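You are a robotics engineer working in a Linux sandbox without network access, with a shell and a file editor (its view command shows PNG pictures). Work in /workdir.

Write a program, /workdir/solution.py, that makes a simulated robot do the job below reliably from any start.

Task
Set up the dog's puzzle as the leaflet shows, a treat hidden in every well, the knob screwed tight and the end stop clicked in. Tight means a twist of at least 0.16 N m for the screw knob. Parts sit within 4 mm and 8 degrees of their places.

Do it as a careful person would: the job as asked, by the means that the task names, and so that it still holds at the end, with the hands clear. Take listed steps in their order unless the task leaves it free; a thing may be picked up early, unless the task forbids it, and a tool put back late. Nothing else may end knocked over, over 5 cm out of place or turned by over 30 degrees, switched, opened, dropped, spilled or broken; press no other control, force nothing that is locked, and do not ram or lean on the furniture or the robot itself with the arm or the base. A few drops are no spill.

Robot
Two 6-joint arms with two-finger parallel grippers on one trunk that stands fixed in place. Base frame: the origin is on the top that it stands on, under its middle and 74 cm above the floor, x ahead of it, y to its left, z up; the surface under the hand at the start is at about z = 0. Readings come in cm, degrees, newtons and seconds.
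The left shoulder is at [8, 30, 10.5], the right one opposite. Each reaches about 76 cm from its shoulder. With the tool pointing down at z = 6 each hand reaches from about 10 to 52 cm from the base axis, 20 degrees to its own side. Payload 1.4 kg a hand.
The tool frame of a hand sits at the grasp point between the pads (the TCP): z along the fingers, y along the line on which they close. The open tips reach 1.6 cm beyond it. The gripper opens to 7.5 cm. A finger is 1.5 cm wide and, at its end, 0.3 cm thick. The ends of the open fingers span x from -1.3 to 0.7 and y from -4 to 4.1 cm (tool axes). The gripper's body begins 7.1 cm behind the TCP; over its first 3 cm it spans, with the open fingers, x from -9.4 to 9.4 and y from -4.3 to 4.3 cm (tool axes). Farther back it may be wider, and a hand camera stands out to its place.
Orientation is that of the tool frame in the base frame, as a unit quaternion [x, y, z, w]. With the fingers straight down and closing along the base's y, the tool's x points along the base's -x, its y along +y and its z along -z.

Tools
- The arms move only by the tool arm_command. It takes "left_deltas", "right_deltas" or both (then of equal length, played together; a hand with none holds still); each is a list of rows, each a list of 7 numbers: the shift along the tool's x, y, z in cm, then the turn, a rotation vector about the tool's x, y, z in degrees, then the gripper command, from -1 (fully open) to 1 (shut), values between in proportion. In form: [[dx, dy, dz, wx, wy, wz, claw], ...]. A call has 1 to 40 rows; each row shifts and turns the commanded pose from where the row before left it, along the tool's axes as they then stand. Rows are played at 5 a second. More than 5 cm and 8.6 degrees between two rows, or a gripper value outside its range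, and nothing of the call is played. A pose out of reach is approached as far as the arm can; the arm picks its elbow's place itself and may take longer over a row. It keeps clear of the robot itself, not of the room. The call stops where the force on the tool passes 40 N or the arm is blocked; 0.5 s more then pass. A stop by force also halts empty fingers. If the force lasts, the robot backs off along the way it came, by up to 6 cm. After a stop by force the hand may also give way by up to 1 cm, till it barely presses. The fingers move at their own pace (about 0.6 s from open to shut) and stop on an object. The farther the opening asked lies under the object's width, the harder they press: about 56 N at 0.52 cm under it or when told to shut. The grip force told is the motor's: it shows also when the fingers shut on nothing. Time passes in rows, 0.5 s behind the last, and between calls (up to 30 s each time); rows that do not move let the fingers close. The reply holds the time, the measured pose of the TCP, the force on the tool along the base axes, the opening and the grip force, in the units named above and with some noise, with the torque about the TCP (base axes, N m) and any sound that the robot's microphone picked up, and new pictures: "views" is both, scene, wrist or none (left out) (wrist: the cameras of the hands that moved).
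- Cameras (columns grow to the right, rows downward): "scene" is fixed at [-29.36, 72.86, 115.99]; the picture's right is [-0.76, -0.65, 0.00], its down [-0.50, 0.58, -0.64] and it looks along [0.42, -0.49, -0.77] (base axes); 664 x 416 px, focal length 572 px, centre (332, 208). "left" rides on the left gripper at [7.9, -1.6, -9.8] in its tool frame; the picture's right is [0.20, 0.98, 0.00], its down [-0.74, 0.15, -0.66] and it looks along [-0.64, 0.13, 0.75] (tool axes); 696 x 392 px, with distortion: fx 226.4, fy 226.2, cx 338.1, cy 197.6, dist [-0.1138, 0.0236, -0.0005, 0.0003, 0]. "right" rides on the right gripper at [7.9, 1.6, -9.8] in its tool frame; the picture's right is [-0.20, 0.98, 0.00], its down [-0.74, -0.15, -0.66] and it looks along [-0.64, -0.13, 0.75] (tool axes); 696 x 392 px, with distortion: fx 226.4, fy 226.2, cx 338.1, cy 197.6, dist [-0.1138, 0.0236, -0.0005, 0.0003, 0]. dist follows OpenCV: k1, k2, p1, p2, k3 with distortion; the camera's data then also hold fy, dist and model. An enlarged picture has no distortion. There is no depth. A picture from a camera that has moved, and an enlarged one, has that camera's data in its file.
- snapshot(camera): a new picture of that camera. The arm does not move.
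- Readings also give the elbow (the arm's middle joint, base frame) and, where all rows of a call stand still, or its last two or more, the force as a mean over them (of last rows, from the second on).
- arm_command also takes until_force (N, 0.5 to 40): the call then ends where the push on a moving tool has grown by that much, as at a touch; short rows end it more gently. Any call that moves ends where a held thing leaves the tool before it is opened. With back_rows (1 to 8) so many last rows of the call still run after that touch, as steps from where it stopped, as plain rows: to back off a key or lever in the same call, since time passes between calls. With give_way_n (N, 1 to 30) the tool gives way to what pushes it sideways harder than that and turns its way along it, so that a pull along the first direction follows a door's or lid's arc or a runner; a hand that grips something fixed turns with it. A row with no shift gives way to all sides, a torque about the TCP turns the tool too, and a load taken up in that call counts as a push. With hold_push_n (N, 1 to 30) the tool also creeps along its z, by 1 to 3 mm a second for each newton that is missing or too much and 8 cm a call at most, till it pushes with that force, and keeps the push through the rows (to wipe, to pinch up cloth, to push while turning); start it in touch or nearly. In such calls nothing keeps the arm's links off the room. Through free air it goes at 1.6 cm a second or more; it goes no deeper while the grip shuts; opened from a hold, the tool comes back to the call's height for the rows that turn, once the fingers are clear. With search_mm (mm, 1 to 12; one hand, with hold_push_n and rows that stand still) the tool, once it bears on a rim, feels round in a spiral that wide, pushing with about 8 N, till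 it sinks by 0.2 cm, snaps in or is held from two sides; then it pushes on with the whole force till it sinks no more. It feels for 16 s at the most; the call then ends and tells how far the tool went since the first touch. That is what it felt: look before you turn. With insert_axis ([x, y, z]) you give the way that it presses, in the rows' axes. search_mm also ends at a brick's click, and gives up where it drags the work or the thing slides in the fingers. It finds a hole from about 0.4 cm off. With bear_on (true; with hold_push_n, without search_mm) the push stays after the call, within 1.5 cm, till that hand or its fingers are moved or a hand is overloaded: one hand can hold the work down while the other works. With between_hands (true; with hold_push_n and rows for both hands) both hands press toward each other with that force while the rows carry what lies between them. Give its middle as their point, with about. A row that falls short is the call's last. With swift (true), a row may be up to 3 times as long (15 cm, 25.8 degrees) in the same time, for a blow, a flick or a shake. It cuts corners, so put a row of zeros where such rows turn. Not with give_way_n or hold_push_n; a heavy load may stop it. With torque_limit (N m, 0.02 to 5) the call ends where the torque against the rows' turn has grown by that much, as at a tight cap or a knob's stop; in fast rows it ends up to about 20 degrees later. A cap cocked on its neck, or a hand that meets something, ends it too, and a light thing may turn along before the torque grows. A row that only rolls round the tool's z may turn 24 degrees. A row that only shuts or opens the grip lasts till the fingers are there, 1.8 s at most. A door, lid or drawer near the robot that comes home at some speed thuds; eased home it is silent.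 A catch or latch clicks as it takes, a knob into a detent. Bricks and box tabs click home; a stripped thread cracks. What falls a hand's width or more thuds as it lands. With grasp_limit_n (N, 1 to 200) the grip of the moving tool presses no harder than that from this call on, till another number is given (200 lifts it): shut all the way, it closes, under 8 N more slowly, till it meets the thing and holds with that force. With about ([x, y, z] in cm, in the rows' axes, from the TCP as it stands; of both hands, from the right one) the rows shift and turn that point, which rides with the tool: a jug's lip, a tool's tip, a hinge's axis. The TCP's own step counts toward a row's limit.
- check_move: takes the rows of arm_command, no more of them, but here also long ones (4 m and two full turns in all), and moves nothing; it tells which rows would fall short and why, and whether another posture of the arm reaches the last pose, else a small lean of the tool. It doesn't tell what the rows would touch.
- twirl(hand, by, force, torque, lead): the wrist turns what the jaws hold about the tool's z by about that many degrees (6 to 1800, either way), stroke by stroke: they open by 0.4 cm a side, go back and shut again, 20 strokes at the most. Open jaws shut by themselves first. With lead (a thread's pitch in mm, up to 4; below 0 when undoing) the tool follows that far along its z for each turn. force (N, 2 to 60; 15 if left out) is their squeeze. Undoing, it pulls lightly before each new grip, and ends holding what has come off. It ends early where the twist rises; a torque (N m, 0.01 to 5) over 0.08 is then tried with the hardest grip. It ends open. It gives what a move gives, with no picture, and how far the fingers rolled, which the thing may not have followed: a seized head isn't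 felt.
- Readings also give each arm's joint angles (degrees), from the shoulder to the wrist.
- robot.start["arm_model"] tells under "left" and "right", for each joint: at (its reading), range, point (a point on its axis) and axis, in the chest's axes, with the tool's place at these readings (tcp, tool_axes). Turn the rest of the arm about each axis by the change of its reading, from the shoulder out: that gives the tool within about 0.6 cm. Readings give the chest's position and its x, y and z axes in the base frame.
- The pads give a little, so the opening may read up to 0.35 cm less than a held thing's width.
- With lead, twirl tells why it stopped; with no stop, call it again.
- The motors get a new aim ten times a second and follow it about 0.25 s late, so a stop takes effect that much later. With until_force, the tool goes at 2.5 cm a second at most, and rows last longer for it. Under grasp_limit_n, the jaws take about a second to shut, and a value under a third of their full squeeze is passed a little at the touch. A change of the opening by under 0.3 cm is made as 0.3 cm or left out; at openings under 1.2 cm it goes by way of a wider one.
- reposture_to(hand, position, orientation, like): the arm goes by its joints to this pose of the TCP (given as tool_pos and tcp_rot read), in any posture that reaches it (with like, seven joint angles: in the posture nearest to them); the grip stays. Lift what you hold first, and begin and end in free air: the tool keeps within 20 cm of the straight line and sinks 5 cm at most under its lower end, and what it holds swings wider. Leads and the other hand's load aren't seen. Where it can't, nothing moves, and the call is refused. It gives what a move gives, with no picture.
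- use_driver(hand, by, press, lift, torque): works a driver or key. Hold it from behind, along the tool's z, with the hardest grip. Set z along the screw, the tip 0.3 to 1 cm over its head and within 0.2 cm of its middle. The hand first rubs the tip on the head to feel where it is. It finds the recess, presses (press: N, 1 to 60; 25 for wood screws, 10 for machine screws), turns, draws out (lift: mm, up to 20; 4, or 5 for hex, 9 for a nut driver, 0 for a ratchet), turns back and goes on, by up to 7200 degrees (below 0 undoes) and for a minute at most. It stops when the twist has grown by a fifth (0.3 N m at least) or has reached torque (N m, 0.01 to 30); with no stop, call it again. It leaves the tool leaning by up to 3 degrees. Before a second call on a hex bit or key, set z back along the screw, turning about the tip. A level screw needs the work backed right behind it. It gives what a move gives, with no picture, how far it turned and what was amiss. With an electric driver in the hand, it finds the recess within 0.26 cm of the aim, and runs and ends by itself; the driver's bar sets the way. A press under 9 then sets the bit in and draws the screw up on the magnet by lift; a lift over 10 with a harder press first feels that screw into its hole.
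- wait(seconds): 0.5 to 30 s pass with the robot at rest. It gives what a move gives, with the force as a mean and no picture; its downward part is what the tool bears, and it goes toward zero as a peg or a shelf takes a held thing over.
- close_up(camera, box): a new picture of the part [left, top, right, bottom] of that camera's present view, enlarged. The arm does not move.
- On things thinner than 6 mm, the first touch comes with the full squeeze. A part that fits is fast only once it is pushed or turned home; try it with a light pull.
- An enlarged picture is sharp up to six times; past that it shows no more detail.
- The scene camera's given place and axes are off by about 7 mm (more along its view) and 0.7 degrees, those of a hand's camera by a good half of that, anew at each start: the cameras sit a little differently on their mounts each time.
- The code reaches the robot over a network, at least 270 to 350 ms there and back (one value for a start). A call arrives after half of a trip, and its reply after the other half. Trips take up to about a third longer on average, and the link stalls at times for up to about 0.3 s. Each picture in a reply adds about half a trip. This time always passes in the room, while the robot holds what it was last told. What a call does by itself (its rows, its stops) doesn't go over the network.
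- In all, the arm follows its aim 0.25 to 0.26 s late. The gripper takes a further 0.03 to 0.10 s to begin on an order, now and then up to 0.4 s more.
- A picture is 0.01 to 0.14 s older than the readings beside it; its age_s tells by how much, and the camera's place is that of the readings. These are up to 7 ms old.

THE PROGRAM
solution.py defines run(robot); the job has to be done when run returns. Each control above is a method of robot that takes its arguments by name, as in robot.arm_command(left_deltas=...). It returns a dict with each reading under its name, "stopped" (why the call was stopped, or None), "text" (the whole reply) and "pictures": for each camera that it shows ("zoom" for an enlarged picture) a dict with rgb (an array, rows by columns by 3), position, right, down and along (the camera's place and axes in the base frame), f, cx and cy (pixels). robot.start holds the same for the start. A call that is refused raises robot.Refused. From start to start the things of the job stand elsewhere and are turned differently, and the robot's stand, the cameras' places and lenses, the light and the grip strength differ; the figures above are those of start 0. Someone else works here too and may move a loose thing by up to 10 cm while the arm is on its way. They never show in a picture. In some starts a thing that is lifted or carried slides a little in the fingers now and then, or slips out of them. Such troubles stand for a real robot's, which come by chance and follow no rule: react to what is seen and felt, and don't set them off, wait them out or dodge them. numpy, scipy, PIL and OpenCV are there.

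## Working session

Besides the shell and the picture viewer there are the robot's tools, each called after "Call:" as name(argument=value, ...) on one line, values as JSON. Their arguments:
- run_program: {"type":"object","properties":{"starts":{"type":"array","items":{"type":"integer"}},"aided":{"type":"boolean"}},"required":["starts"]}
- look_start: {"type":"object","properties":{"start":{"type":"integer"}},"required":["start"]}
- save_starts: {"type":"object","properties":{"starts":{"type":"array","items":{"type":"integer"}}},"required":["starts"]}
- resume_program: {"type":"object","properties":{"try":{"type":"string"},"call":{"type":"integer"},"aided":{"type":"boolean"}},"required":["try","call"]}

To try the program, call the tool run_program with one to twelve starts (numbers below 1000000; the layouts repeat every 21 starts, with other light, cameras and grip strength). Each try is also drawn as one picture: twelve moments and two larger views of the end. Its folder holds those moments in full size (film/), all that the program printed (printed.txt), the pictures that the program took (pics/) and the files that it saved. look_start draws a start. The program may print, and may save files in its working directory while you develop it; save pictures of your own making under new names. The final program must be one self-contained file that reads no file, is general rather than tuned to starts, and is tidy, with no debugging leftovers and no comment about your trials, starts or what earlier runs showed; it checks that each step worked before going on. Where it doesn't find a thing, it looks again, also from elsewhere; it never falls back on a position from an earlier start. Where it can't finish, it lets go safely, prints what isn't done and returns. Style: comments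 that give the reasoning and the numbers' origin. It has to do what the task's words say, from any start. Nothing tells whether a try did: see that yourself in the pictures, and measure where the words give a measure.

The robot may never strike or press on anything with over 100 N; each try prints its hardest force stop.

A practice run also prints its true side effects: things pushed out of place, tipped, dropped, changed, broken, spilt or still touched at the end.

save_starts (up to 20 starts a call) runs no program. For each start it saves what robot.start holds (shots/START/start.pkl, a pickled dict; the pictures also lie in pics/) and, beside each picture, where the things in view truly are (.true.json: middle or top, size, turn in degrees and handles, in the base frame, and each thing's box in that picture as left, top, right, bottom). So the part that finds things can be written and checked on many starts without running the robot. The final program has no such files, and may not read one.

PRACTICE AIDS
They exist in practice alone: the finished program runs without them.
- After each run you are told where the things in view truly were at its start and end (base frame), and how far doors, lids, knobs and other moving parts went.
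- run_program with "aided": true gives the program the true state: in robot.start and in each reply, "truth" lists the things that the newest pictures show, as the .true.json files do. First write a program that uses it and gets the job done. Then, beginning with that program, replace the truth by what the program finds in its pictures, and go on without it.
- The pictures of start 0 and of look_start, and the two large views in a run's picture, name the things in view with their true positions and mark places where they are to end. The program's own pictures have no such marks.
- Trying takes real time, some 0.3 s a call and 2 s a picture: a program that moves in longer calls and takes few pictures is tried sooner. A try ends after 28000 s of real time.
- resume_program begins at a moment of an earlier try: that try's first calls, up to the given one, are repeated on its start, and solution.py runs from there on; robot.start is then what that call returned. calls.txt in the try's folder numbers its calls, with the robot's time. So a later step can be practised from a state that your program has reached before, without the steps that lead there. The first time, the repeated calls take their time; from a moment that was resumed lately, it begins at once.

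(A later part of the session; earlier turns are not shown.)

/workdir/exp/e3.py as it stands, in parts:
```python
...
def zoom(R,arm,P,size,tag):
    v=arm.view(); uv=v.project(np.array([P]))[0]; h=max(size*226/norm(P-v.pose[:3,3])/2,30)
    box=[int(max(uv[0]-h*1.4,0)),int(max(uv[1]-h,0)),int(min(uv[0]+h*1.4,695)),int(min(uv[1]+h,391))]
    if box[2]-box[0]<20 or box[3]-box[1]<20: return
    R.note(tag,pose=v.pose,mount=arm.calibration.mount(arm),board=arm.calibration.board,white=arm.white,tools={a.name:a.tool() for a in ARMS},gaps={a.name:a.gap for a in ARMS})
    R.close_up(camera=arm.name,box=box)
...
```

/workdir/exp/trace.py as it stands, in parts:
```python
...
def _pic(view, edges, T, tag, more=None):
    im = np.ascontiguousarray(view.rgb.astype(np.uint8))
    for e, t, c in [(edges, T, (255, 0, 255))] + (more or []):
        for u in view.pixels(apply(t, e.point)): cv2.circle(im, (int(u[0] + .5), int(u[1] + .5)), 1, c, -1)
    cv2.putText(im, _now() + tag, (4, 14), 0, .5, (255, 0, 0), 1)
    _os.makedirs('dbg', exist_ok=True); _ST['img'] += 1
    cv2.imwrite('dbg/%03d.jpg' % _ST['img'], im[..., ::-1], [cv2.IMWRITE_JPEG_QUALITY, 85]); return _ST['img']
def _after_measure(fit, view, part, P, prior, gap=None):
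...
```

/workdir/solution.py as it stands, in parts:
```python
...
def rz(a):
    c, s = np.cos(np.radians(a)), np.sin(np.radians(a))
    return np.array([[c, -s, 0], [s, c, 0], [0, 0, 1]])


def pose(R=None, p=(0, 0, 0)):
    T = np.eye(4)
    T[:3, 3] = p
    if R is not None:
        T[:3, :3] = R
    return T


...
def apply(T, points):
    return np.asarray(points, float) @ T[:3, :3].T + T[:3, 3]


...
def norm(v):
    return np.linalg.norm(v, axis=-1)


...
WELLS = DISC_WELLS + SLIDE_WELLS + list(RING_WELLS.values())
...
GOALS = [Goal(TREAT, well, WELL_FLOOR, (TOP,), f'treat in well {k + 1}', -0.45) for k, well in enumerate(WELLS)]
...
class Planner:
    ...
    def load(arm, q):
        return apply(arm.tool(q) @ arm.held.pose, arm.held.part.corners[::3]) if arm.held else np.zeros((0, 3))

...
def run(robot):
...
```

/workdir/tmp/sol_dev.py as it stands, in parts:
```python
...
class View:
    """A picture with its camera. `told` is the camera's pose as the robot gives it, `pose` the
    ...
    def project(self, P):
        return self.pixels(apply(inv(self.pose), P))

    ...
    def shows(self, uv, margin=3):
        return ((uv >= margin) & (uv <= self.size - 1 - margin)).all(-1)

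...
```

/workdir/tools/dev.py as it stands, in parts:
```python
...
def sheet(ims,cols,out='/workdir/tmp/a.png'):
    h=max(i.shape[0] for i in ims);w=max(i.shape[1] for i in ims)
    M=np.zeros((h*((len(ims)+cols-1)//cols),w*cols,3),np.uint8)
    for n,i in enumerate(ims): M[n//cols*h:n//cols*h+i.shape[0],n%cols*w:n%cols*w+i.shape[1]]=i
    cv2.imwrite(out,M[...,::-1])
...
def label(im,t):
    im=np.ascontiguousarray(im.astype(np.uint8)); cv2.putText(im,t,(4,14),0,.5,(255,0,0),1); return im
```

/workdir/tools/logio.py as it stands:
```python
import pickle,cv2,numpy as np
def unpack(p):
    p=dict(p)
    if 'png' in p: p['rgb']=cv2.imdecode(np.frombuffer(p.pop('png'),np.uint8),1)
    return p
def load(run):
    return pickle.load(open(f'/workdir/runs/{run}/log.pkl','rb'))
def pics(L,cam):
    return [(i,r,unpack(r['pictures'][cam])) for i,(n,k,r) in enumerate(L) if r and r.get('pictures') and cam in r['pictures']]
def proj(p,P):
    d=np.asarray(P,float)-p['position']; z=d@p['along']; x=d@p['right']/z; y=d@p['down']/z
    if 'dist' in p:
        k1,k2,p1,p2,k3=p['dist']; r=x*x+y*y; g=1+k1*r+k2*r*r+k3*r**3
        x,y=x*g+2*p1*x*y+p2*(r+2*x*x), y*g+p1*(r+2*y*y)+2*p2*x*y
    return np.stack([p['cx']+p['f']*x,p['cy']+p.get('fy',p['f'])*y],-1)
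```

Call:
run_program(starts=[64,44,52,55,58,59,61], aided=false)

```text
start 64: the program ran to its end; ended at 1346 s after 559 calls; force stops 0; side effects: none; picture: runs/037_start64/film.png
truly, at the start (base frame, cm): dog puzzle board middle [23.2, 19.7, 3.9], turned -92.0 degrees; bone shaped treat middle [15.7, -6.0, 1.1], turned -2.0 degrees; bone shaped treat middle [15.7, -10.9, 1.1], turned 3.0 degrees; bone shaped treat middle [15.6, -15.8, 1.1], turned -5.0 degrees; bone shaped treat middle [21.1, -6.0, 1.1], turned 8.0 degrees; bone shaped treat middle [21.1, -10.9, 1.1], turned 1.0 degrees; bone shaped treat middle [21.0, -15.8, 1.1], turned 2.0 degrees; red stopper middle [33.1, -16.7, 2.0], turned 157.0 degrees; green stopper middle [2.9, 13.7, 2.0], turned 126.0 degrees; yellow stopper middle [28.3, -34.0, 2.0], turned -153.0 degrees; blue slide middle [28.2, 51.1, 1.6], turned -164.0 degrees; orange slide middle [37.6, 44.8, 1.6], turned -14.0 degrees; spacer ring middle [39.8, 24.7, 2.3], turned -100.0 degrees; puzzle disc middle [13.3, 55.5, 1.4], turned -160.0 degrees; locking peg middle [37.5, 13.6, 2.3], turned -57.0 degrees; screw knob middle [36.6, -3.7, 1.0], turned -16.0 degrees
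truly, at the end (base frame, cm): dog puzzle board middle [23.2, 19.7, 3.9], turned -92.0 degrees; red stopper middle [28.3, 16.6, 4.7], turned -165.0 degrees; green stopper middle [28.2, 10.2, 4.7], turned 118.0 degrees; yellow stopper middle [28.0, 4.1, 4.7], turned -83.0 degrees; blue slide middle [18.4, 15.9, 4.9], turned 88.0 degrees; orange slide middle [18.3, 10.5, 4.9], turned -92.0 degrees; puzzle disc middle [23.4, 29.6, 5.2], turned -90.0 degrees; locking peg middle [26.2, 24.7, 4.5], turned -40.0 degrees; screw knob middle [23.4, 29.5, 7.7], turned -37.0 degrees; end stop middle [18.1, 5.6, 4.2], turned -156.0 degrees; top frame middle [-4.2, -89.0, 0.6], turned -90.0 degrees; birdfeeder roof middle [13.5, -91.5, 3.3], turned -90.0 degrees; biscuit tray middle [18.3, -13.3, 0.5], turned -91.0 degrees; peg holder middle [40.8, 30.6, 1.2], turned -100.0 degrees
The puzzle is set up.

start 44: the program ran to its end; ended at 1325 s after 556 calls; force stops 0; side effects: none; picture: runs/037_start44/film.png
truly, at the start (base frame, cm): dog puzzle board middle [28.5, 25.0, 3.9], turned -90.0 degrees; bone shaped treat middle [22.6, -4.5, 1.1], turned -2.0 degrees; bone shaped treat middle [22.5, -9.4, 1.1], turned 3.0 degrees; bone shaped treat middle [22.5, -14.3, 1.1], turned -4.0 degrees; bone shaped treat middle [22.5, -19.2, 1.1], turned -8.0 degrees; bone shaped treat middle [28.0, -4.6, 1.1], turned 8.0 degrees; bone shaped treat middle [27.9, -9.5, 1.1], turned 1.0 degrees; bone shaped treat middle [27.9, -14.4, 1.1], turned 2.0 degrees; bone shaped treat middle [27.9, -19.3, 1.1], turned 1.0 degrees; red stopper middle [11.6, -9.7, 2.0], turned -171.0 degrees; green stopper middle [44.9, 6.3, 2.0], turned -157.0 degrees; yellow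 stopper middle [44.8, -27.1, 2.0], turned -55.0 degrees; blue slide middle [26.2, 62.7, 1.6], turned 72.0 degrees; orange slide middle [37.3, 58.7, 1.6], turned -34.0 degrees; spacer ring middle [45.9, 16.4, 2.3], turned -77.0 degrees; puzzle disc middle [11.4, 57.1, 1.4], turned 111.0 degrees
truly, at the end (base frame, cm): dog puzzle board middle [28.5, 25.0, 3.9], turned -90.0 degrees; red stopper middle [33.8, 22.0, 4.7], turned -99.0 degrees; green stopper middle [33.8, 15.7, 4.7], turned -165.0 degrees; yellow stopper middle [33.7, 9.4, 4.7], turned -1.0 degrees; blue slide middle [23.8, 21.0, 4.9], turned -90.0 degrees; orange slide middle [23.7, 15.6, 4.9], turned -90.0 degrees; puzzle disc middle [28.5, 34.8, 5.2], turned -91.0 degrees; locking peg middle [31.2, 30.1, 4.5], turned -93.0 degrees; screw knob middle [28.5, 34.8, 7.7], turned -72.0 degrees; end stop middle [23.8, 10.7, 4.2], turned 135.0 degrees; top frame middle [0.8, -84.0, 0.6], turned -90.0 degrees; birdfeeder roof middle [18.5, -86.5, 3.3], turned -90.0 degrees
The puzzle is set up.

start 52: the program ran to its end; ended at 1369 s after 578 calls; force stops 0; side effects: none; picture: runs/037_start52/film.png
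truly, at the start (base frame, cm): dog puzzle board middle [26.9, 16.3, 3.9], turned -94.0 degrees; bone shaped treat middle [25.0, -9.9, 1.1], turned 1.0 degrees; bone shaped treat middle [25.7, -24.6, 1.1], turned -5.0 degrees; bone shaped treat middle [30.9, -19.5, 1.1], turned 5.0 degrees; bone shaped treat middle [31.1, -24.4, 1.1], turned 4.0 degrees; red stopper middle [35.5, -35.3, 2.0], turned 58.0 degrees; green stopper middle [9.6, -11.5, 2.0], turned -170.0 degrees; yellow stopper middle [41.4, -17.8, 2.0], turned -165.0 degrees; blue slide middle [45.2, 38.3, 1.6], turned 1.0 degrees; orange slide middle [52.0, 46.9, 1.6], turned 101.0 degrees; spacer ring middle [43.2, 13.0, 2.3], turned -92.0 degrees; puzzle disc middle [23.7, 55.5, 1.4], turned -152.0 degrees; locking peg middle [32.3, 39.7, 2.3], turned 137.0 degrees; screw knob middle [44.3, -4.9, 1.0], turned -48.0 degrees; end stop middle [47.0, 30.4, 2.0], turned -12.0 degrees; peg holder middle [43.4, 19.0, 1.2], turned -92.0 degrees
truly, at the end (base frame, cm): dog puzzle board middle [26.9, 16.3, 3.9], turned -94.0 degrees; red stopper middle [31.9, 12.9, 4.7], turned 133.0 degrees; green stopper middle [31.4, 6.5, 4.7], turned -166.0 degrees; yellow stopper middle [30.9, 0.4, 4.7], turned -171.0 degrees; blue slide middle [22.0, 12.7, 4.9], turned -94.0 degrees; orange slide middle [21.6, 7.3, 4.9], turned 86.0 degrees; puzzle disc middle [27.7, 26.1, 5.2], turned -95.0 degrees; locking peg middle [30.0, 21.1, 4.5], turned 78.0 degrees; screw knob middle [27.7, 26.0, 7.7], turned -148.0 degrees; end stop middle [21.1, 2.4, 4.2], turned -152.0 degrees; top frame middle [0.8, -94.0, 0.6], turned -90.0 degrees
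The puzzle is set up.

start 55: the program ran to its end; ended at 1573 s after 700 calls; force stops 0; side effects: none; picture: runs/037_start55/film.png
truly, at the start (base frame, cm): dog puzzle board middle [23.0, -1.6, 3.9], turned -84.0 degrees; bone shaped treat middle [15.4, -34.2, 1.1], turned 7.0 degrees; bone shaped treat middle [16.1, -39.0, 1.1], turned 13.0 degrees; bone shaped treat middle [16.9, -43.8, 1.1], turned 5.0 degrees; bone shaped treat middle [17.7, -48.7, 1.1], turned 1.0 degrees; bone shaped treat middle [20.7, -33.3, 1.1], turned 17.0 degrees; bone shaped treat middle [21.5, -38.2, 1.1], turned 10.0 degrees; bone shaped treat middle [22.2, -43.0, 1.1], turned 12.0 degrees; bone shaped treat middle [23.0, -47.8, 1.1], turned 10.0 degrees; red stopper middle [41.5, -20.8, 2.0], turned -9.0 degrees; yellow stopper middle [40.0, -13.5, 2.0], turned -97.0 degrees; blue slide middle [42.4, 30.0, 1.6], turned -93.0 degrees; orange slide middle [42.1, 20.1, 1.6], turned -10.0 degrees; spacer ring middle [44.3, -6.2, 2.3], turned -85.0 degrees; puzzle disc middle [23.6, 34.8, 1.4], turned 173.0 degrees; locking peg middle [54.6, 24.5, 2.3], turned -124.0 degrees
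truly, at the end (base frame, cm): dog puzzle board middle [23.0, -1.6, 3.9], turned -84.0 degrees; red stopper middle [28.5, -4.0, 4.7], turned 23.0 degrees; green stopper middle [29.2, -10.3, 4.7], turned 174.0 degrees; yellow stopper middle [29.8, -16.6, 4.7], turned -110.0 degrees; blue slide middle [18.7, -6.0, 4.9], turned -84.0 degrees; orange slide middle [19.3, -11.4, 4.9], turned -84.0 degrees; puzzle disc middle [22.0, 8.2, 5.2], turned -85.0 degrees; locking peg middle [25.2, 3.7, 4.5], turned -172.0 degrees; screw knob middle [22.0, 8.2, 7.7], turned 42.0 degrees; end stop middle [19.8, -16.2, 4.2], turned -104.0 degrees; biscuit tray middle [19.2, -41.0, 0.5], turned -81.0 degrees
Setback with the treat in well 3: it isn't where it was.
The puzzle is set up.

start 58: the program ran to its end; ended at 1372 s after 597 calls; force stops 0; side effects: none; picture: runs/037_start58/film.png
truly, at the start (base frame, cm): dog puzzle board middle [28.8, 24.7, 3.9], turned -94.0 degrees; bone shaped treat middle [18.1, -3.0, 1.1], turned -19.0 degrees; bone shaped treat middle [16.6, -7.7, 1.1], turned -13.0 degrees; bone shaped treat middle [15.2, -12.4, 1.1], turned -21.0 degrees; bone shaped treat middle [13.8, -17.1, 1.1], turned -24.0 degrees; bone shaped treat middle [23.2, -4.6, 1.1], turned -8.0 degrees; bone shaped treat middle [21.8, -9.3, 1.1], turned -16.0 degrees; bone shaped treat middle [20.4, -14.0, 1.1], turned -14.0 degrees; bone shaped treat middle [19.0, -18.7, 1.1], turned -15.0 degrees; red stopper middle [50.7, -5.3, 2.0], turned 96.0 degrees; green stopper middle [41.8, -6.9, 2.0], turned -105.0 degrees; yellow stopper middle [36.1, -19.9, 2.0], turned 60.0 degrees; blue slide middle [30.7, 52.0, 1.6], turned -116.0 degrees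; orange slide middle [41.2, 51.5, 1.6], turned 28.0 degrees; spacer ring middle [44.0, 24.0, 2.3], turned -90.0 degrees; puzzle disc middle [9.3, 58.3, 1.4], turned 82.0 degrees
truly, at the end (base frame, cm): dog puzzle board middle [28.8, 24.8, 3.9], turned -94.0 degrees; red stopper middle [33.9, 21.4, 4.7], turned 109.0 degrees; green stopper middle [33.4, 15.1, 4.7], turned -101.0 degrees; yellow stopper middle [32.9, 8.8, 4.7], turned 105.0 degrees; blue slide middle [23.8, 21.1, 4.9], turned 86.0 degrees; orange slide middle [23.4, 15.7, 4.9], turned -94.0 degrees; puzzle disc middle [29.5, 34.6, 5.2], turned -93.0 degrees; locking peg middle [32.0, 29.6, 4.5], turned -155.0 degrees; screw knob middle [29.6, 34.5, 7.7], turned 176.0 degrees; end stop middle [23.1, 10.9, 4.2], turned -41.0 degrees; top frame middle [0.8, -84.0, 0.6], turned -90.0 degrees; birdfeeder roof middle [18.5, -86.5, 3.3], turned -90.0 degrees
Setback with the end stop: it isn't what it seemed.
Setback with the end stop: it isn't what it seemed.
Setback with the end stop: no hand can take it to its place.
The puzzle is set up.

start 59: the program ran to its end; ended at 1354 s after 581 calls; force stops 0; side effects: none; picture: runs/037_start59/film.png
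truly, at the start (base frame, cm): dog puzzle board middle [22.7, -16.0, 3.9], turned -88.0 degrees; bone shaped treat middle [20.3, -44.2, 1.1], turned -17.0 degrees; bone shaped treat middle [19.0, -48.9, 1.1], turned -11.0 degrees; bone shaped treat middle [17.7, -53.6, 1.1], turned -19.0 degrees; bone shaped treat middle [16.5, -58.4, 1.1], turned -22.0 degrees; bone shaped treat middle [25.5, -45.6, 1.1], turned -7.0 degrees; bone shaped treat middle [24.2, -50.3, 1.1], turned -14.0 degrees; bone shaped treat middle [22.9, -55.0, 1.1], turned -12.0 degrees; bone shaped treat middle [21.7, -59.8, 1.1], turned -14.0 degrees; red stopper middle [49.0, -62.3, 2.0], turned 28.0 degrees; green stopper middle [36.1, -43.6, 2.0], turned 139.0 degrees; yellow stopper middle [54.7, -43.8, 2.0], turned 25.0 degrees; blue slide middle [45.9, 5.8, 1.6], turned 7.0 degrees; orange slide middle [51.3, 19.8, 1.6], turned -71.0 degrees; spacer ring middle [39.1, -24.2, 2.3], turned -119.0 degrees; puzzle disc middle [16.5, 15.5, 1.4], turned 82.0 degrees
truly, at the end (base frame, cm): dog puzzle board middle [22.7, -15.9, 3.9], turned -88.0 degrees; red stopper middle [28.0, -18.8, 4.7], turned 79.0 degrees; green stopper middle [28.3, -25.0, 4.7], turned 167.0 degrees; yellow stopper middle [28.6, -31.3, 4.7], turned 28.0 degrees; blue slide middle [18.1, -20.1, 4.9], turned -88.0 degrees; orange slide middle [18.3, -25.5, 4.9], turned -88.0 degrees; puzzle disc middle [22.4, -6.1, 5.2], turned -88.0 degrees; locking peg middle [25.3, -10.8, 4.5], turned 35.0 degrees; screw knob middle [22.4, -6.2, 7.7], turned -35.0 degrees; end stop middle [18.5, -30.4, 4.2], turned 138.0 degrees; biscuit tray middle [21.0, -52.0, 0.5], turned -105.0 degrees
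The puzzle is set up.

start 61: the program ran to its end; ended at 1381 s after 575 calls; force stops 0; side effects: none; picture: runs/037_start61/film.png
truly, at the start (base frame, cm): dog puzzle board middle [29.5, 15.7, 3.9], turned -92.0 degrees; bone shaped treat middle [26.2, -10.9, 1.1], turned 7.0 degrees; bone shaped treat middle [26.9, -15.7, 1.1], turned 13.0 degrees; bone shaped treat middle [27.7, -20.5, 1.1], turned 5.0 degrees; bone shaped treat middle [28.5, -25.4, 1.1], turned 2.0 degrees; bone shaped treat middle [31.5, -10.0, 1.1], turned 18.0 degrees; bone shaped treat middle [32.3, -14.8, 1.1], turned 10.0 degrees; bone shaped treat middle [33.0, -19.7, 1.1], turned 12.0 degrees; bone shaped treat middle [33.8, -24.5, 1.1], turned 10.0 degrees; red stopper middle [41.2, -34.7, 2.0], turned -101.0 degrees; green stopper middle [54.9, -17.6, 2.0], turned 39.0 degrees; yellow stopper middle [19.9, -39.3, 2.0], turned -138.0 degrees; blue slide middle [36.3, 42.5, 1.6], turned -96.0 degrees; orange slide middle [45.3, 43.4, 1.6], turned -21.0 degrees; spacer ring middle [46.7, 7.1, 2.3], turned -89.0 degrees; puzzle disc middle [17.9, 47.3, 1.4], turned -39.0 degrees
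truly, at the end (base frame, cm): dog puzzle board middle [29.5, 15.7, 3.9], turned -92.0 degrees; red stopper middle [34.6, 12.6, 4.7], turned -41.0 degrees; green stopper middle [34.3, 6.3, 4.7], turned 71.0 degrees; yellow stopper middle [34.0, -0.1, 4.7], turned -4.0 degrees; blue slide middle [24.6, 11.9, 4.9], turned 88.0 degrees; orange slide middle [24.4, 6.5, 4.9], turned -92.0 degrees; puzzle disc middle [29.8, 25.6, 5.2], turned -91.0 degrees; locking peg middle [32.4, 20.7, 4.5], turned -92.0 degrees; screw knob middle [29.8, 25.5, 7.7], turned -38.0 degrees; end stop middle [24.3, 1.7, 4.2], turned -114.0 degrees; biscuit tray middle [30.0, -17.7, 0.5], turned -81.0 degrees
Setback with the treat in well 5: it isn't where it was.
The puzzle is set up.
```

```bash
cd /workdir && diff solution.py /tmp/solution_final_037.py && echo same && cat > tools/verify.py <<'P'
"""verify.py: truth lines (stdin: start bx by yaw then name x y z [yaw]) -> misses; and a sheet of the wells"""
from dev import *
import json
def wells(run,board):
    got={k:[] for k in range(8)}; W=apply(board,np.c_[np.array(WELLS),np.full(8,2.5)])[:,:2]
    for f in sorted(glob.glob(f'runs/{run}/pics/*zoom.png')):
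        d=json.load(open(f[:-4]+'.json')); p,a=np.array(d['position']),np.array(d['along'])
        a=a+(348-d['cx'])/d['f']*np.array(d['right'])+(196-d['cy'])/d['f']*np.array(d['down'])
        c=(p+a*(2.5-p[2])/a[2])[:2]; k=norm(W-c).argmin()
        if norm(W[k]-c)<3.6: got[k].append(f)
    ims=[]
    for k in range(8):
        f=got[k][min(1,len(got[k])-1)]; im=cv2.imread(f)[...,::-1]; h,w=im.shape[:2]
        ims.append(label(cv2.resize(im[:,w//2-h//2:w//2+h//2],(170,170)),run.split('start')[1]+' w%d'%(k+1)))
    return ims
names=['red stopper','green stopper','yellow stopper','blue slide','orange slide','disc','locking peg','screw knob','end stop']
ims=[]
for line in sys.stdin:
    run,*v=line.split(); v=np.array(v,float); B=pose(rz(v[2]),[v[0],v[1],0]); P=v[3:].reshape(-1,2)
    # the board's turn is printed to a degree, so refine it from the parts themselves
    G=np.array([next(g for g in GOALS if g.name==n).spot for n in names])
    yaws=v[2]+np.linspace(-.5,.5,21); e=lambda y: norm(G@rz(y)[:2,:2].T+v[:2]-P)
    y=min(yaws,key=lambda y:(e(y)**2).sum()); print(run,'worst miss %.2f cm'%e(y).max(),names[e(y).argmax()])
    ims+=wells(run,B)
sheet(ims,8,'/workdir/tmp/wells.png')
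P
PYTHONPATH=tools:$PYTHONPATH python tools/verify.py <<'E'
037_start64 23.2 19.7 -92 28.3 16.6 28.2 10.2 28.0 4.1 18.4 15.9 18.3 10.5 23.4 29.6 26.2 24.7 23.4 29.5 18.1 5.6
037_start44 28.5 25.0 -90 33.8 22.0 33.8 15.7 33.7 9.4 23.8 21.0 23.7 15.6 28.5 34.8 31.2 30.1 28.5 34.8 23.8 10.7
037_start52 26.9 16.3 -94 31.9 12.9 31.4 6.5 30.9 0.4 22.0 12.7 21.6 7.3 27.7 26.1 30.0 21.1 27.7 26.0 21.1 2.4
037_start55 23.0 -1.6 -84 28.5 -4.0 29.2 -10.3 29.8 -16.6 18.7 -6.0 19.3 -11.4 22.0 8.2 25.2 3.7 22.0 8.2 19.8 -16.2
037_start58 28.8 24.8 -94 33.9 21.4 33.4 15.1 32.9 8.8 23.8 21.1 23.4 15.7 29.5 34.6 32.0 29.6 29.6 34.5 23.1 10.9
037_start59 22.7 -15.9 -88 28.0 -18.8 28.3 -25.0 28.6 -31.3 18.1 -20.1 18.3 -25.5 22.4 -6.1 25.3 -10.8 22.4 -6.2 18.5 -30.4
037_start61 29.5 15.7 -92 34.6 12.6 34.3 6.3 34.0 -0.1 24.6 11.9 24.4 6.5 29.8 25.6 32.4 20.7 29.8 25.5 24.3 1.7
E
```

```text
same
037_start64 worst miss 0.13 cm orange slide
037_start44 worst miss 0.12 cm orange slide
037_start52 worst miss 0.13 cm green stopper
037_start55 worst miss 0.08 cm orange slide
037_start58 worst miss 0.13 cm red stopper
037_start59 worst miss 0.13 cm yellow stopper
037_start61 worst miss 0.13 cm disc
```

View /workdir/tmp/wells.png

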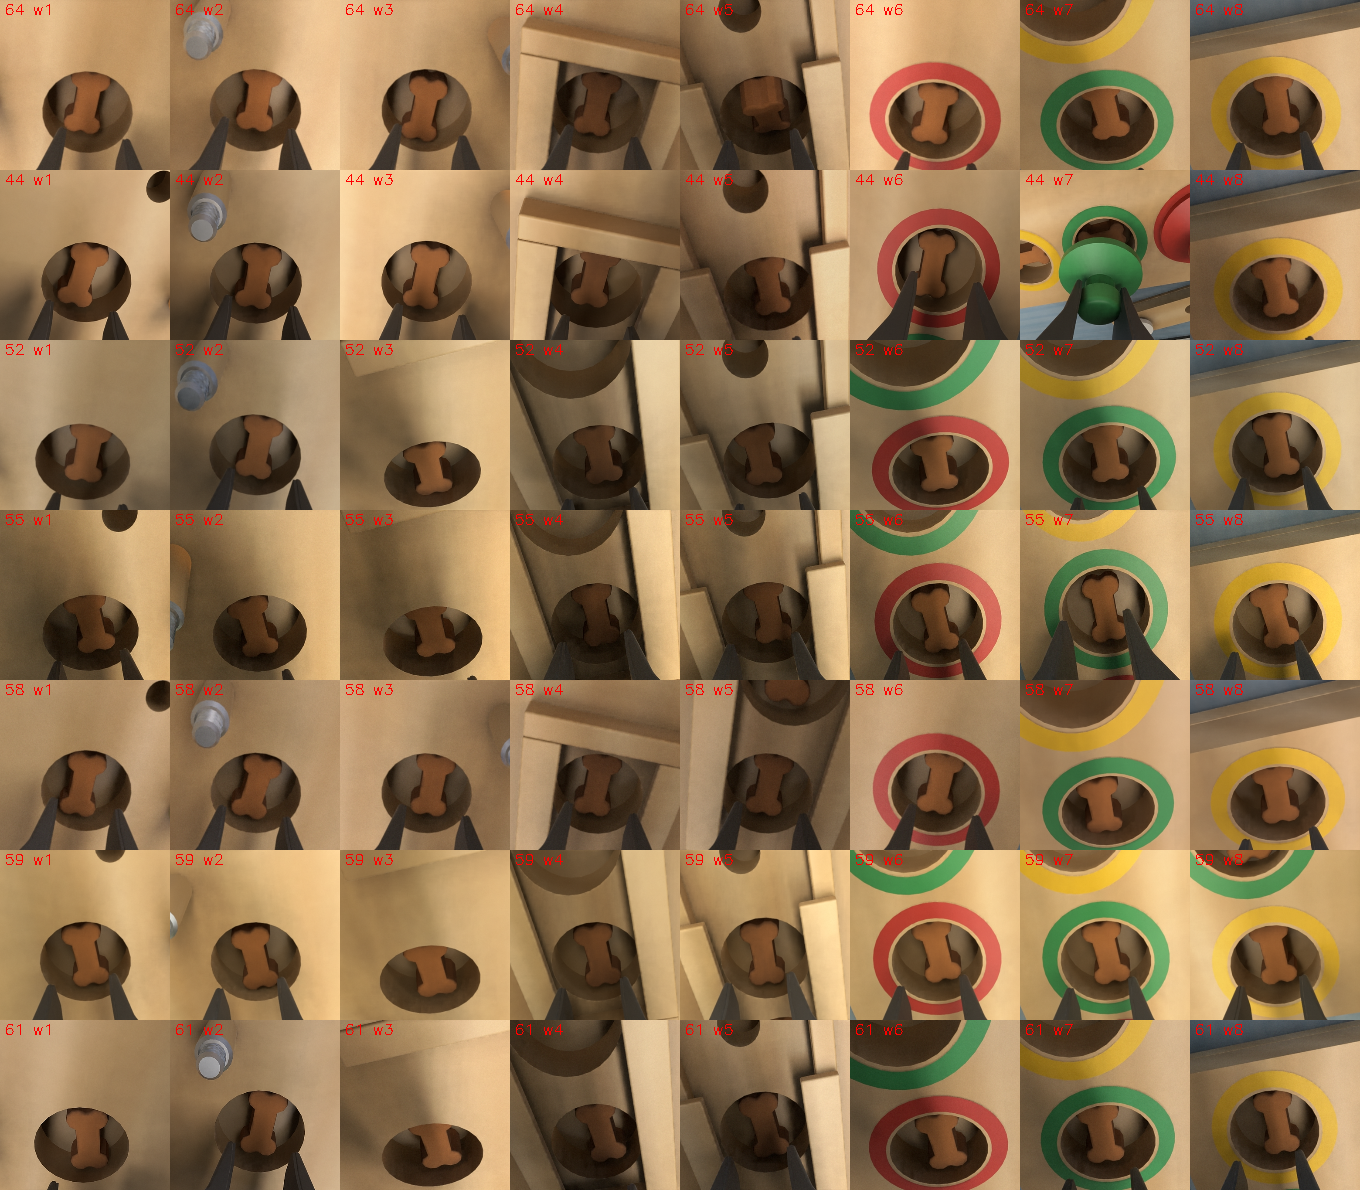

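```bash
cd /workdir && PYTHONPATH=tools:$PYTHONPATH python - <<'P'
from dev import *
import json
run='037_start64'; board=pose(rz(-92),[23.2,19.7,0]); W=apply(board,np.c_[np.array(WELLS),np.full(8,2.5)])[:,:2]
fs=sorted(glob.glob(f'runs/{run}/pics/*.png')); sel=[]
for i,f in enumerate(fs):
    if not f.endswith('zoom.png'): continue
    d=json.load(open(f[:-4]+'.json')); p,a=np.array(d['position']),np.array(d['along'])
    a=a+(348-d['cx'])/d['f']*np.array(d['right'])+(196-d['cy'])/d['f']*np.array(d['down'])
    c=(p+a*(2.5-p[2])/a[2])[:2]
    if norm(W[4]-c)<3.6: sel.append(i)
print([fs[i] for i in sel])
i=sel[0]; use=[fs[i-2],fs[i-1],fs[i],fs[i+1],fs[i+2],fs[i+3]]
sheet([label(cv2.imread(f)[...,::-1],f.split('/')[-1]) for f in use],2)
P
sed -n 120,150p runs/037_start64/calls.txt | tr '\n' ';'
```

```text
['runs/037_start64/pics/166_zoom.png', 'runs/037_start64/pics/178_zoom.png', 'runs/037_start64/pics/389_zoom.png', 'runs/037_start64/pics/422_zoom.png']
120 357.9 s close_up;121 366.4 s arm_command;122 373.1 s arm_command;123 373.5 s snapshot;124 375.1 s close_up;125 377.1 s arm_command;126 378.3 s arm_command;127 379.6 s arm_command;128 380.9 s arm_command;129 382.4 s arm_command;130 384.9 s arm_command;131 387.1 s arm_command;132 393.3 s arm_command;133 393.6 s snapshot;134 394.2 s close_up;135 396.2 s arm_command;136 397.5 s arm_command;137 398.8 s arm_command;138 400.1 s arm_command;139 402.2 s arm_command;140 403.5 s arm_command;141 404.8 s arm_command;142 407.1 s arm_command;143 408.9 s arm_command;144 409.2 s snapshot;145 412.6 s close_up;146 422.4 s arm_command;147 431.0 s arm_command;148 431.3 s snapshot;149 433.7 s close_up;150 435.6 s arm_command;
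```

View /workdir/tmp/a.png

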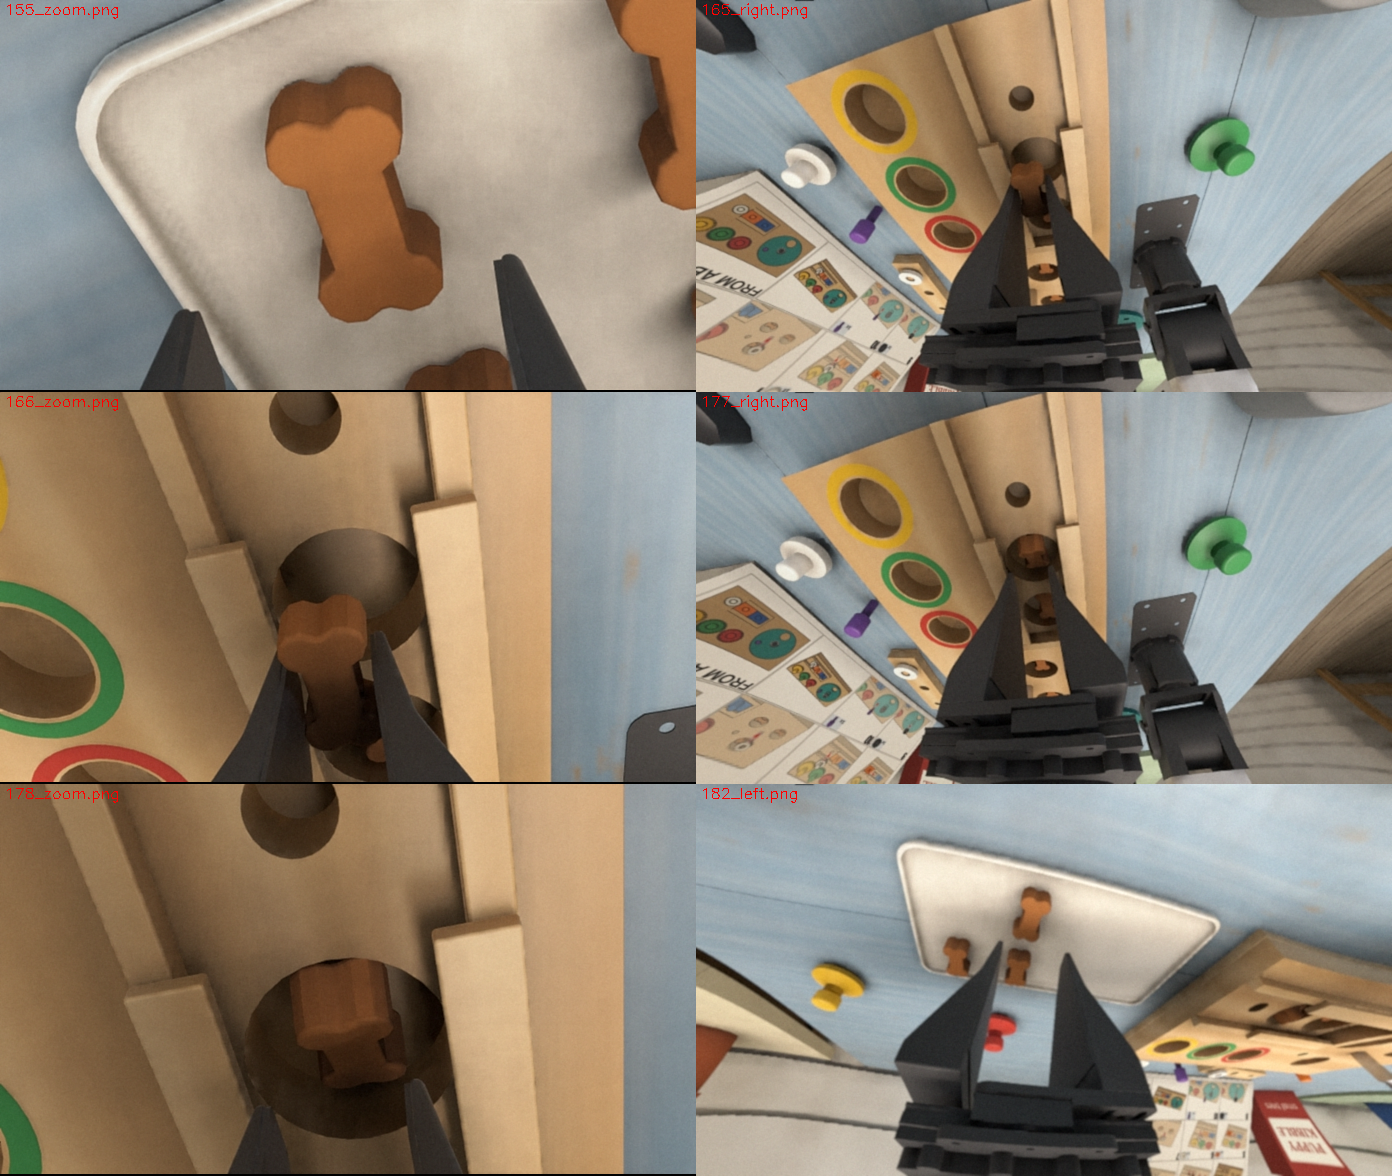

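```bash
cd /workdir && PYTHONPATH=tools:$PYTHONPATH python - <<'P'
from dev import *
import json
run='037_start64'; board=pose(rz(-92),[23.2,19.7,0]); W=apply(board,[*WELLS[4],2.6])
ims=[]
for f in sorted(glob.glob(f'runs/{run}/pics/*.png')):
    n=int(f.split('/')[-1][:3])
    if n<177 or n>430 or 'scene' in f: continue
    d=json.load(open(f[:-4]+'.json')); d['rgb']=cv2.imread(f)[...,::-1].copy()
    v=View(d,np.ones(3)); uv=v.project(W); dist=norm(W-v.pose[:3,3])
    if not v.shows(uv,10) or dist>26: continue
    h=int(4.5*d['f']/dist); x,y=map(int,uv)
    im=cv2.copyMakeBorder(d['rgb'],h,h,h,h,cv2.BORDER_CONSTANT)[y:y+2*h,x:x+2*h]
    ims.append(label(cv2.resize(im,(230,230),interpolation=cv2.INTER_CUBIC),f.split('/')[-1]))
sheet(ims[:30],6)
P
for r in runs/*/dbg.txt; do grep -B3 "SEAT treat" $r | grep "measure" | sed "s|^|$r |"; done | awk '{split($7,a,"/"); print a[1]/a[2], $0}' | sort -n | cut -c1-190 | awk 'NR<=25{print} END{print NR}'
```

```text
0.566265 runs/013_start4/dbg.txt [252 504]     measure #27 treat 47/83 step [-0.06  0.02  0.1   0.75 -1.76  1.23] z 1.35 vs truth (array([-0.86, -0.08,  0.13]), 2.4, 0)
0.575758 runs/013_start4/dbg.txt [211 430]     measure #21 treat 57/99 step [-0.11  0.06 -0.1   2.96  0.08 -0.57] z 1.15 vs truth (array([-0.94, -0.11, -0.08]), -0.4, 0)
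0.580247 runs/013_start5/dbg.txt [145 322]     measure #15 treat 47/81 step [ 0.26  0.09  0.   -0.96 -1.85  0.6 ] z 1.25 vs truth (array([0.21, 0.13, 0.03]), 0.1, 0)
0.586207 runs/026_start22/dbg.txt [147 395]     measure #16 treat 51/87 step [ 0.02 -0.11 -0.03  0.6   2.6   0.46] z 1.22 vs truth (array([ 0.15,  0.05, -0.01]), -0.4, 0)
0.593023 runs/026_start26/dbg.txt [117 310]     measure #13 treat 51/86 step [ 0.36  0.01 -0.13  0.43 -1.82  3.47] z 1.12 vs truth (array([ 0.31,  0.25, -0.11]), 0.9, 0)
0.605263 runs/030_start25/dbg.txt [121 341]     measure #13 treat 69/114 step [ 0.07  0.04 -0.01  0.58 -0.43 -2.22] z 1.24 vs truth None
0.606742 runs/020_start16/dbg.txt [118 339]     measure #13 treat 54/89 step [-0.04 -0.    0.05  0.32 -2.36  0.12] z 1.30 vs truth (array([-0.57, -0.18,  0.07]), -0.1, 0)
0.615385 runs/019_start9/dbg.txt [122 307]     measure #13 treat 48/78 step [-0.2  -0.07  0.02 -0.12 -2.88 -0.33] z 1.27 vs truth (array([0.72, 0.47, 0.05]), 1.2, 0)
0.627907 runs/022_start15/dbg.txt [151 383]     measure #17 treat 54/86 step [-0.13 -0.08  0.04 -0.38 -2.52 -0.32] z 1.29 vs truth (array([-0.29,  0.13,  0.06]), 0.1, 0)
0.628205 runs/022_start16/dbg.txt [120 326]     measure #13 treat 49/78 step [-0.11 -0.09  0.03  0.15 -2.22 -0.17] z 1.28 vs truth (array([-0.55, -0.23,  0.05]), 0.6, 0)
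0.630952 runs/013_start4/dbg.txt [188 388]     measure #17 treat 53/84 step [ 0.09 -0.05 -0.32  1.39  1.08  0.34] z 0.93 vs truth (array([-0.96,  0.12, -0.3 ]), 0.5, 0)
0.631579 runs/026_start31/dbg.txt [98 306]     measure #10 treat 48/76 step [-0.07 -0.15 -0.22 -0.44  0.54  0.52] z 1.03 vs truth (array([ 1.22, -0.14, -0.2 ]), 0.6, 0)
0.636364 runs/019_start4/dbg.txt [113 295]     measure #13 treat 49/77 step [ 0.15 -0.07  0.03  0.65  2.95 -0.04] z 1.28 vs truth (array([-0.98, -0.07,  0.05]), 0.1, 0)
0.637795 runs/013_start3/dbg.txt [230 453]     measure #18 treat 81/127 step [-0.33 -0.42  0.38  2.14 -2.41 -2.92] z 1.63 vs truth (array([-0.52,  0.31,  0.41]), -5.6, 0)
0.64 runs/015_start4/dbg.txt [114 303]     measure #13 treat 48/75 step [ 0.27 -0.14 -0.04  0.48  2.09 -1.29] z 1.21 vs truth (array([-1.11, -0.01, -0.02]), -1.3, 0)
0.641026 runs/035_start43/dbg.txt [133 368]     measure #15 treat 50/78 step [ 0.28 -0.21 -0.05  1.22  2.29  0.48] z 1.20 vs truth None
0.64486 runs/022_start15/dbg.txt [129 341]     measure #13 treat 69/107 step [-0.1   0.03  0.04  0.05 -2.34  0.97] z 1.29 vs truth (array([-0.32,  0.15,  0.07]), 0.4, 0)
0.64557 runs/020_start19/dbg.txt [124 353]     measure #13 treat 51/79 step [ 0.26 -0.27  0.05  0.75  3.01 -2.11] z 1.30 vs truth (array([-1.24,  0.02,  0.08]), -0.2, 0)
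0.657895 runs/015_start11/dbg.txt [121 305]     measure #13 treat 50/76 step [ 0.31 -0.02  0.11  0.14  2.99  0.56] z 1.36 vs truth (array([ 0.12, -0.17,  0.13]), 0.4, 0)
0.662338 runs/022_start16/dbg.txt [139 363]     measure #16 treat 51/77 step [-0.19 -0.11 -0.01  0.86 -2.55  0.25] z 1.24 vs truth (array([-0.57, -0.28,  0.01]), 1.0, 0)
0.666667 runs/019_start3/dbg.txt [113 296]     measure #13 treat 62/93 step [ 0.2  -0.23 -0.05  1.91  1.05 -0.03] z 1.20 vs truth (array([-0.79, -0.01, -0.03]), -1.8, 0)
0.674419 runs/026_start31/dbg.txt [119 343]     measure #13 treat 58/86 step [-0.05 -0.09  0.05  0.95  2.78 -1.02] z 1.30 vs truth (array([ 1.09, -0.28,  0.08]), -0.9, 0)
0.679012 runs/020_start16/dbg.txt [139 377]     measure #16 treat 55/81 step [-0.02 -0.17  0.03  0.4  -2.7   1.13] z 1.28 vs truth (array([-0.53, -0.22,  0.05]), -0.1, 0)
0.680851 runs/020_start12/dbg.txt [119 312]     measure #13 treat 64/94 step [-0.02 -0.04  0.02  0.38  2.83  2.28] z 1.27 vs truth (array([-0.87,  0.04,  0.04]), -0.1, 0)
0.683333 runs/013_start6/dbg.txt [166 388]     measure #19 treat 82/120 step [-0.18  0.07 -0.06 -1.03 -0.18  1.23] z 1.19 vs truth (array([-0.17,  0.32, -0.04]), -0.2, 0)
437
```

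View /workdir/tmp/a.png

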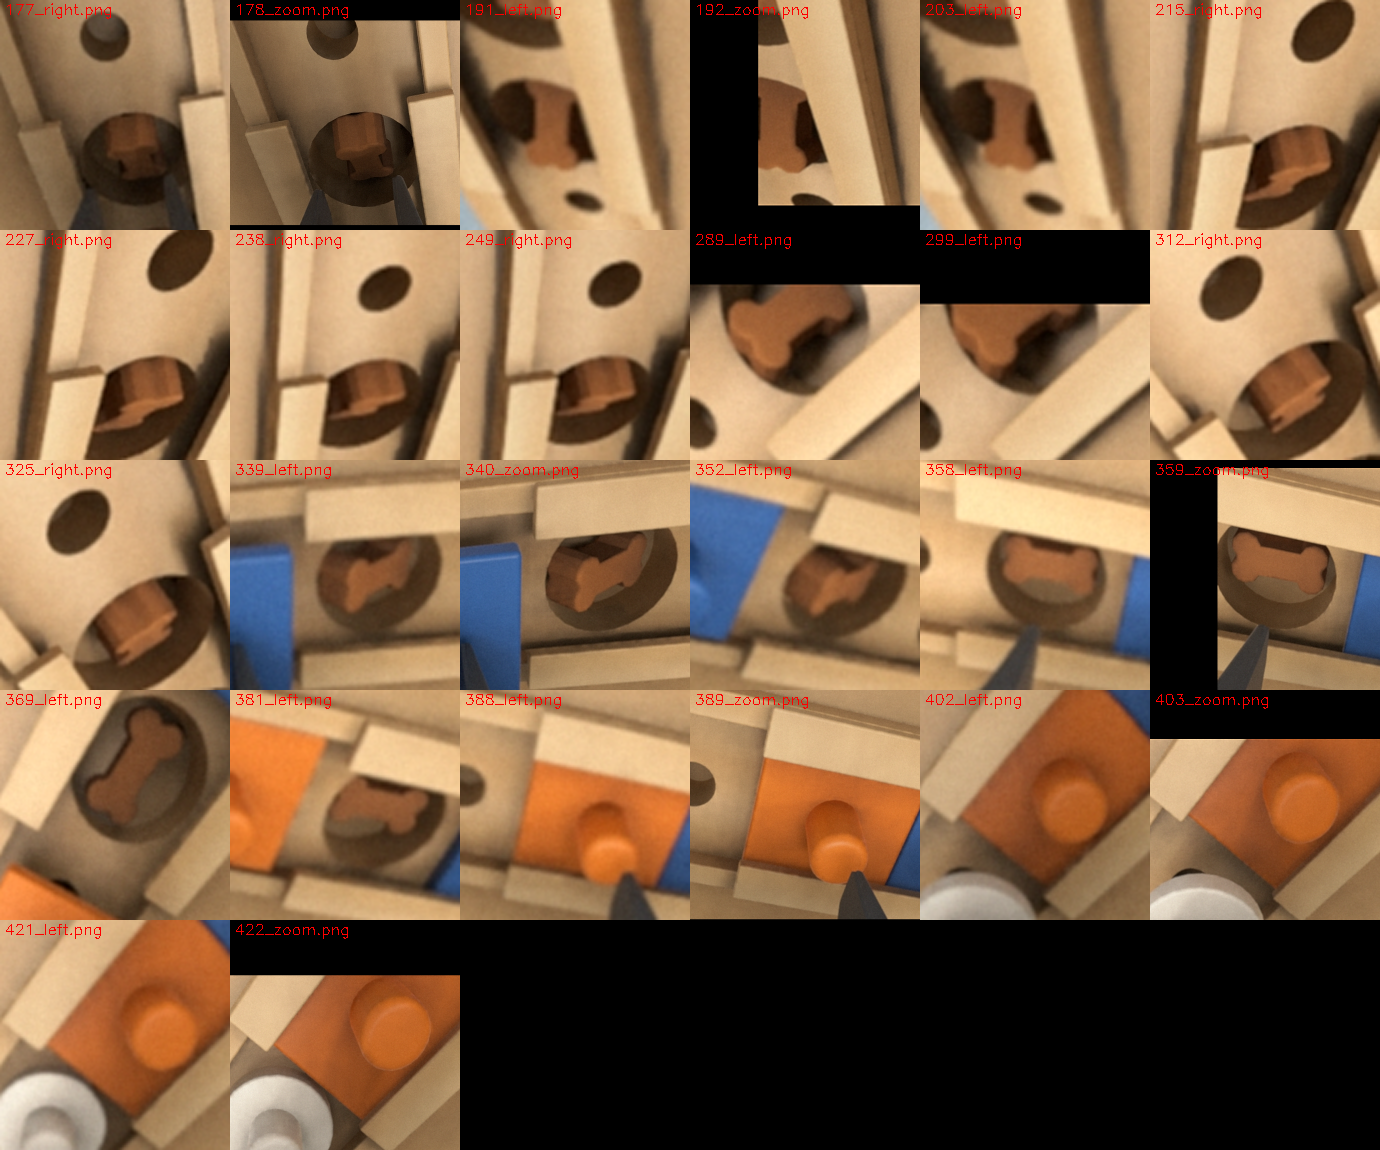

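```bash
cd /workdir && for r in runs/*/dbg.txt; do grep -B3 "SEAT treat" $r | grep "measure" | sed "s|^|$r |"; done | awk '{split($7,a,"/"); print a[1]/a[2], $1, $5}' | sort -n | head -96 > tmp/worst.txt; PYTHONPATH=tools:$PYTHONPATH python - <<'P'
from dev import *
ims=[]
for l in open('tmp/worst.txt'):
    s,r,n=l.split(); f=r.replace('dbg.txt','dbg/%03d.jpg'%int(n[1:])); im=cv2.imread(f)
    if im is None: continue
    h,w=im.shape[:2]; im=im[100:330,w//2-115:w//2+115,::-1]
    ims.append(label(cv2.resize(im,(115,115),interpolation=cv2.INTER_AREA),r.split('/')[1].replace('_start','/')+n))
print(len(ims)); sheet(ims,12)
P
```

```text
96
```

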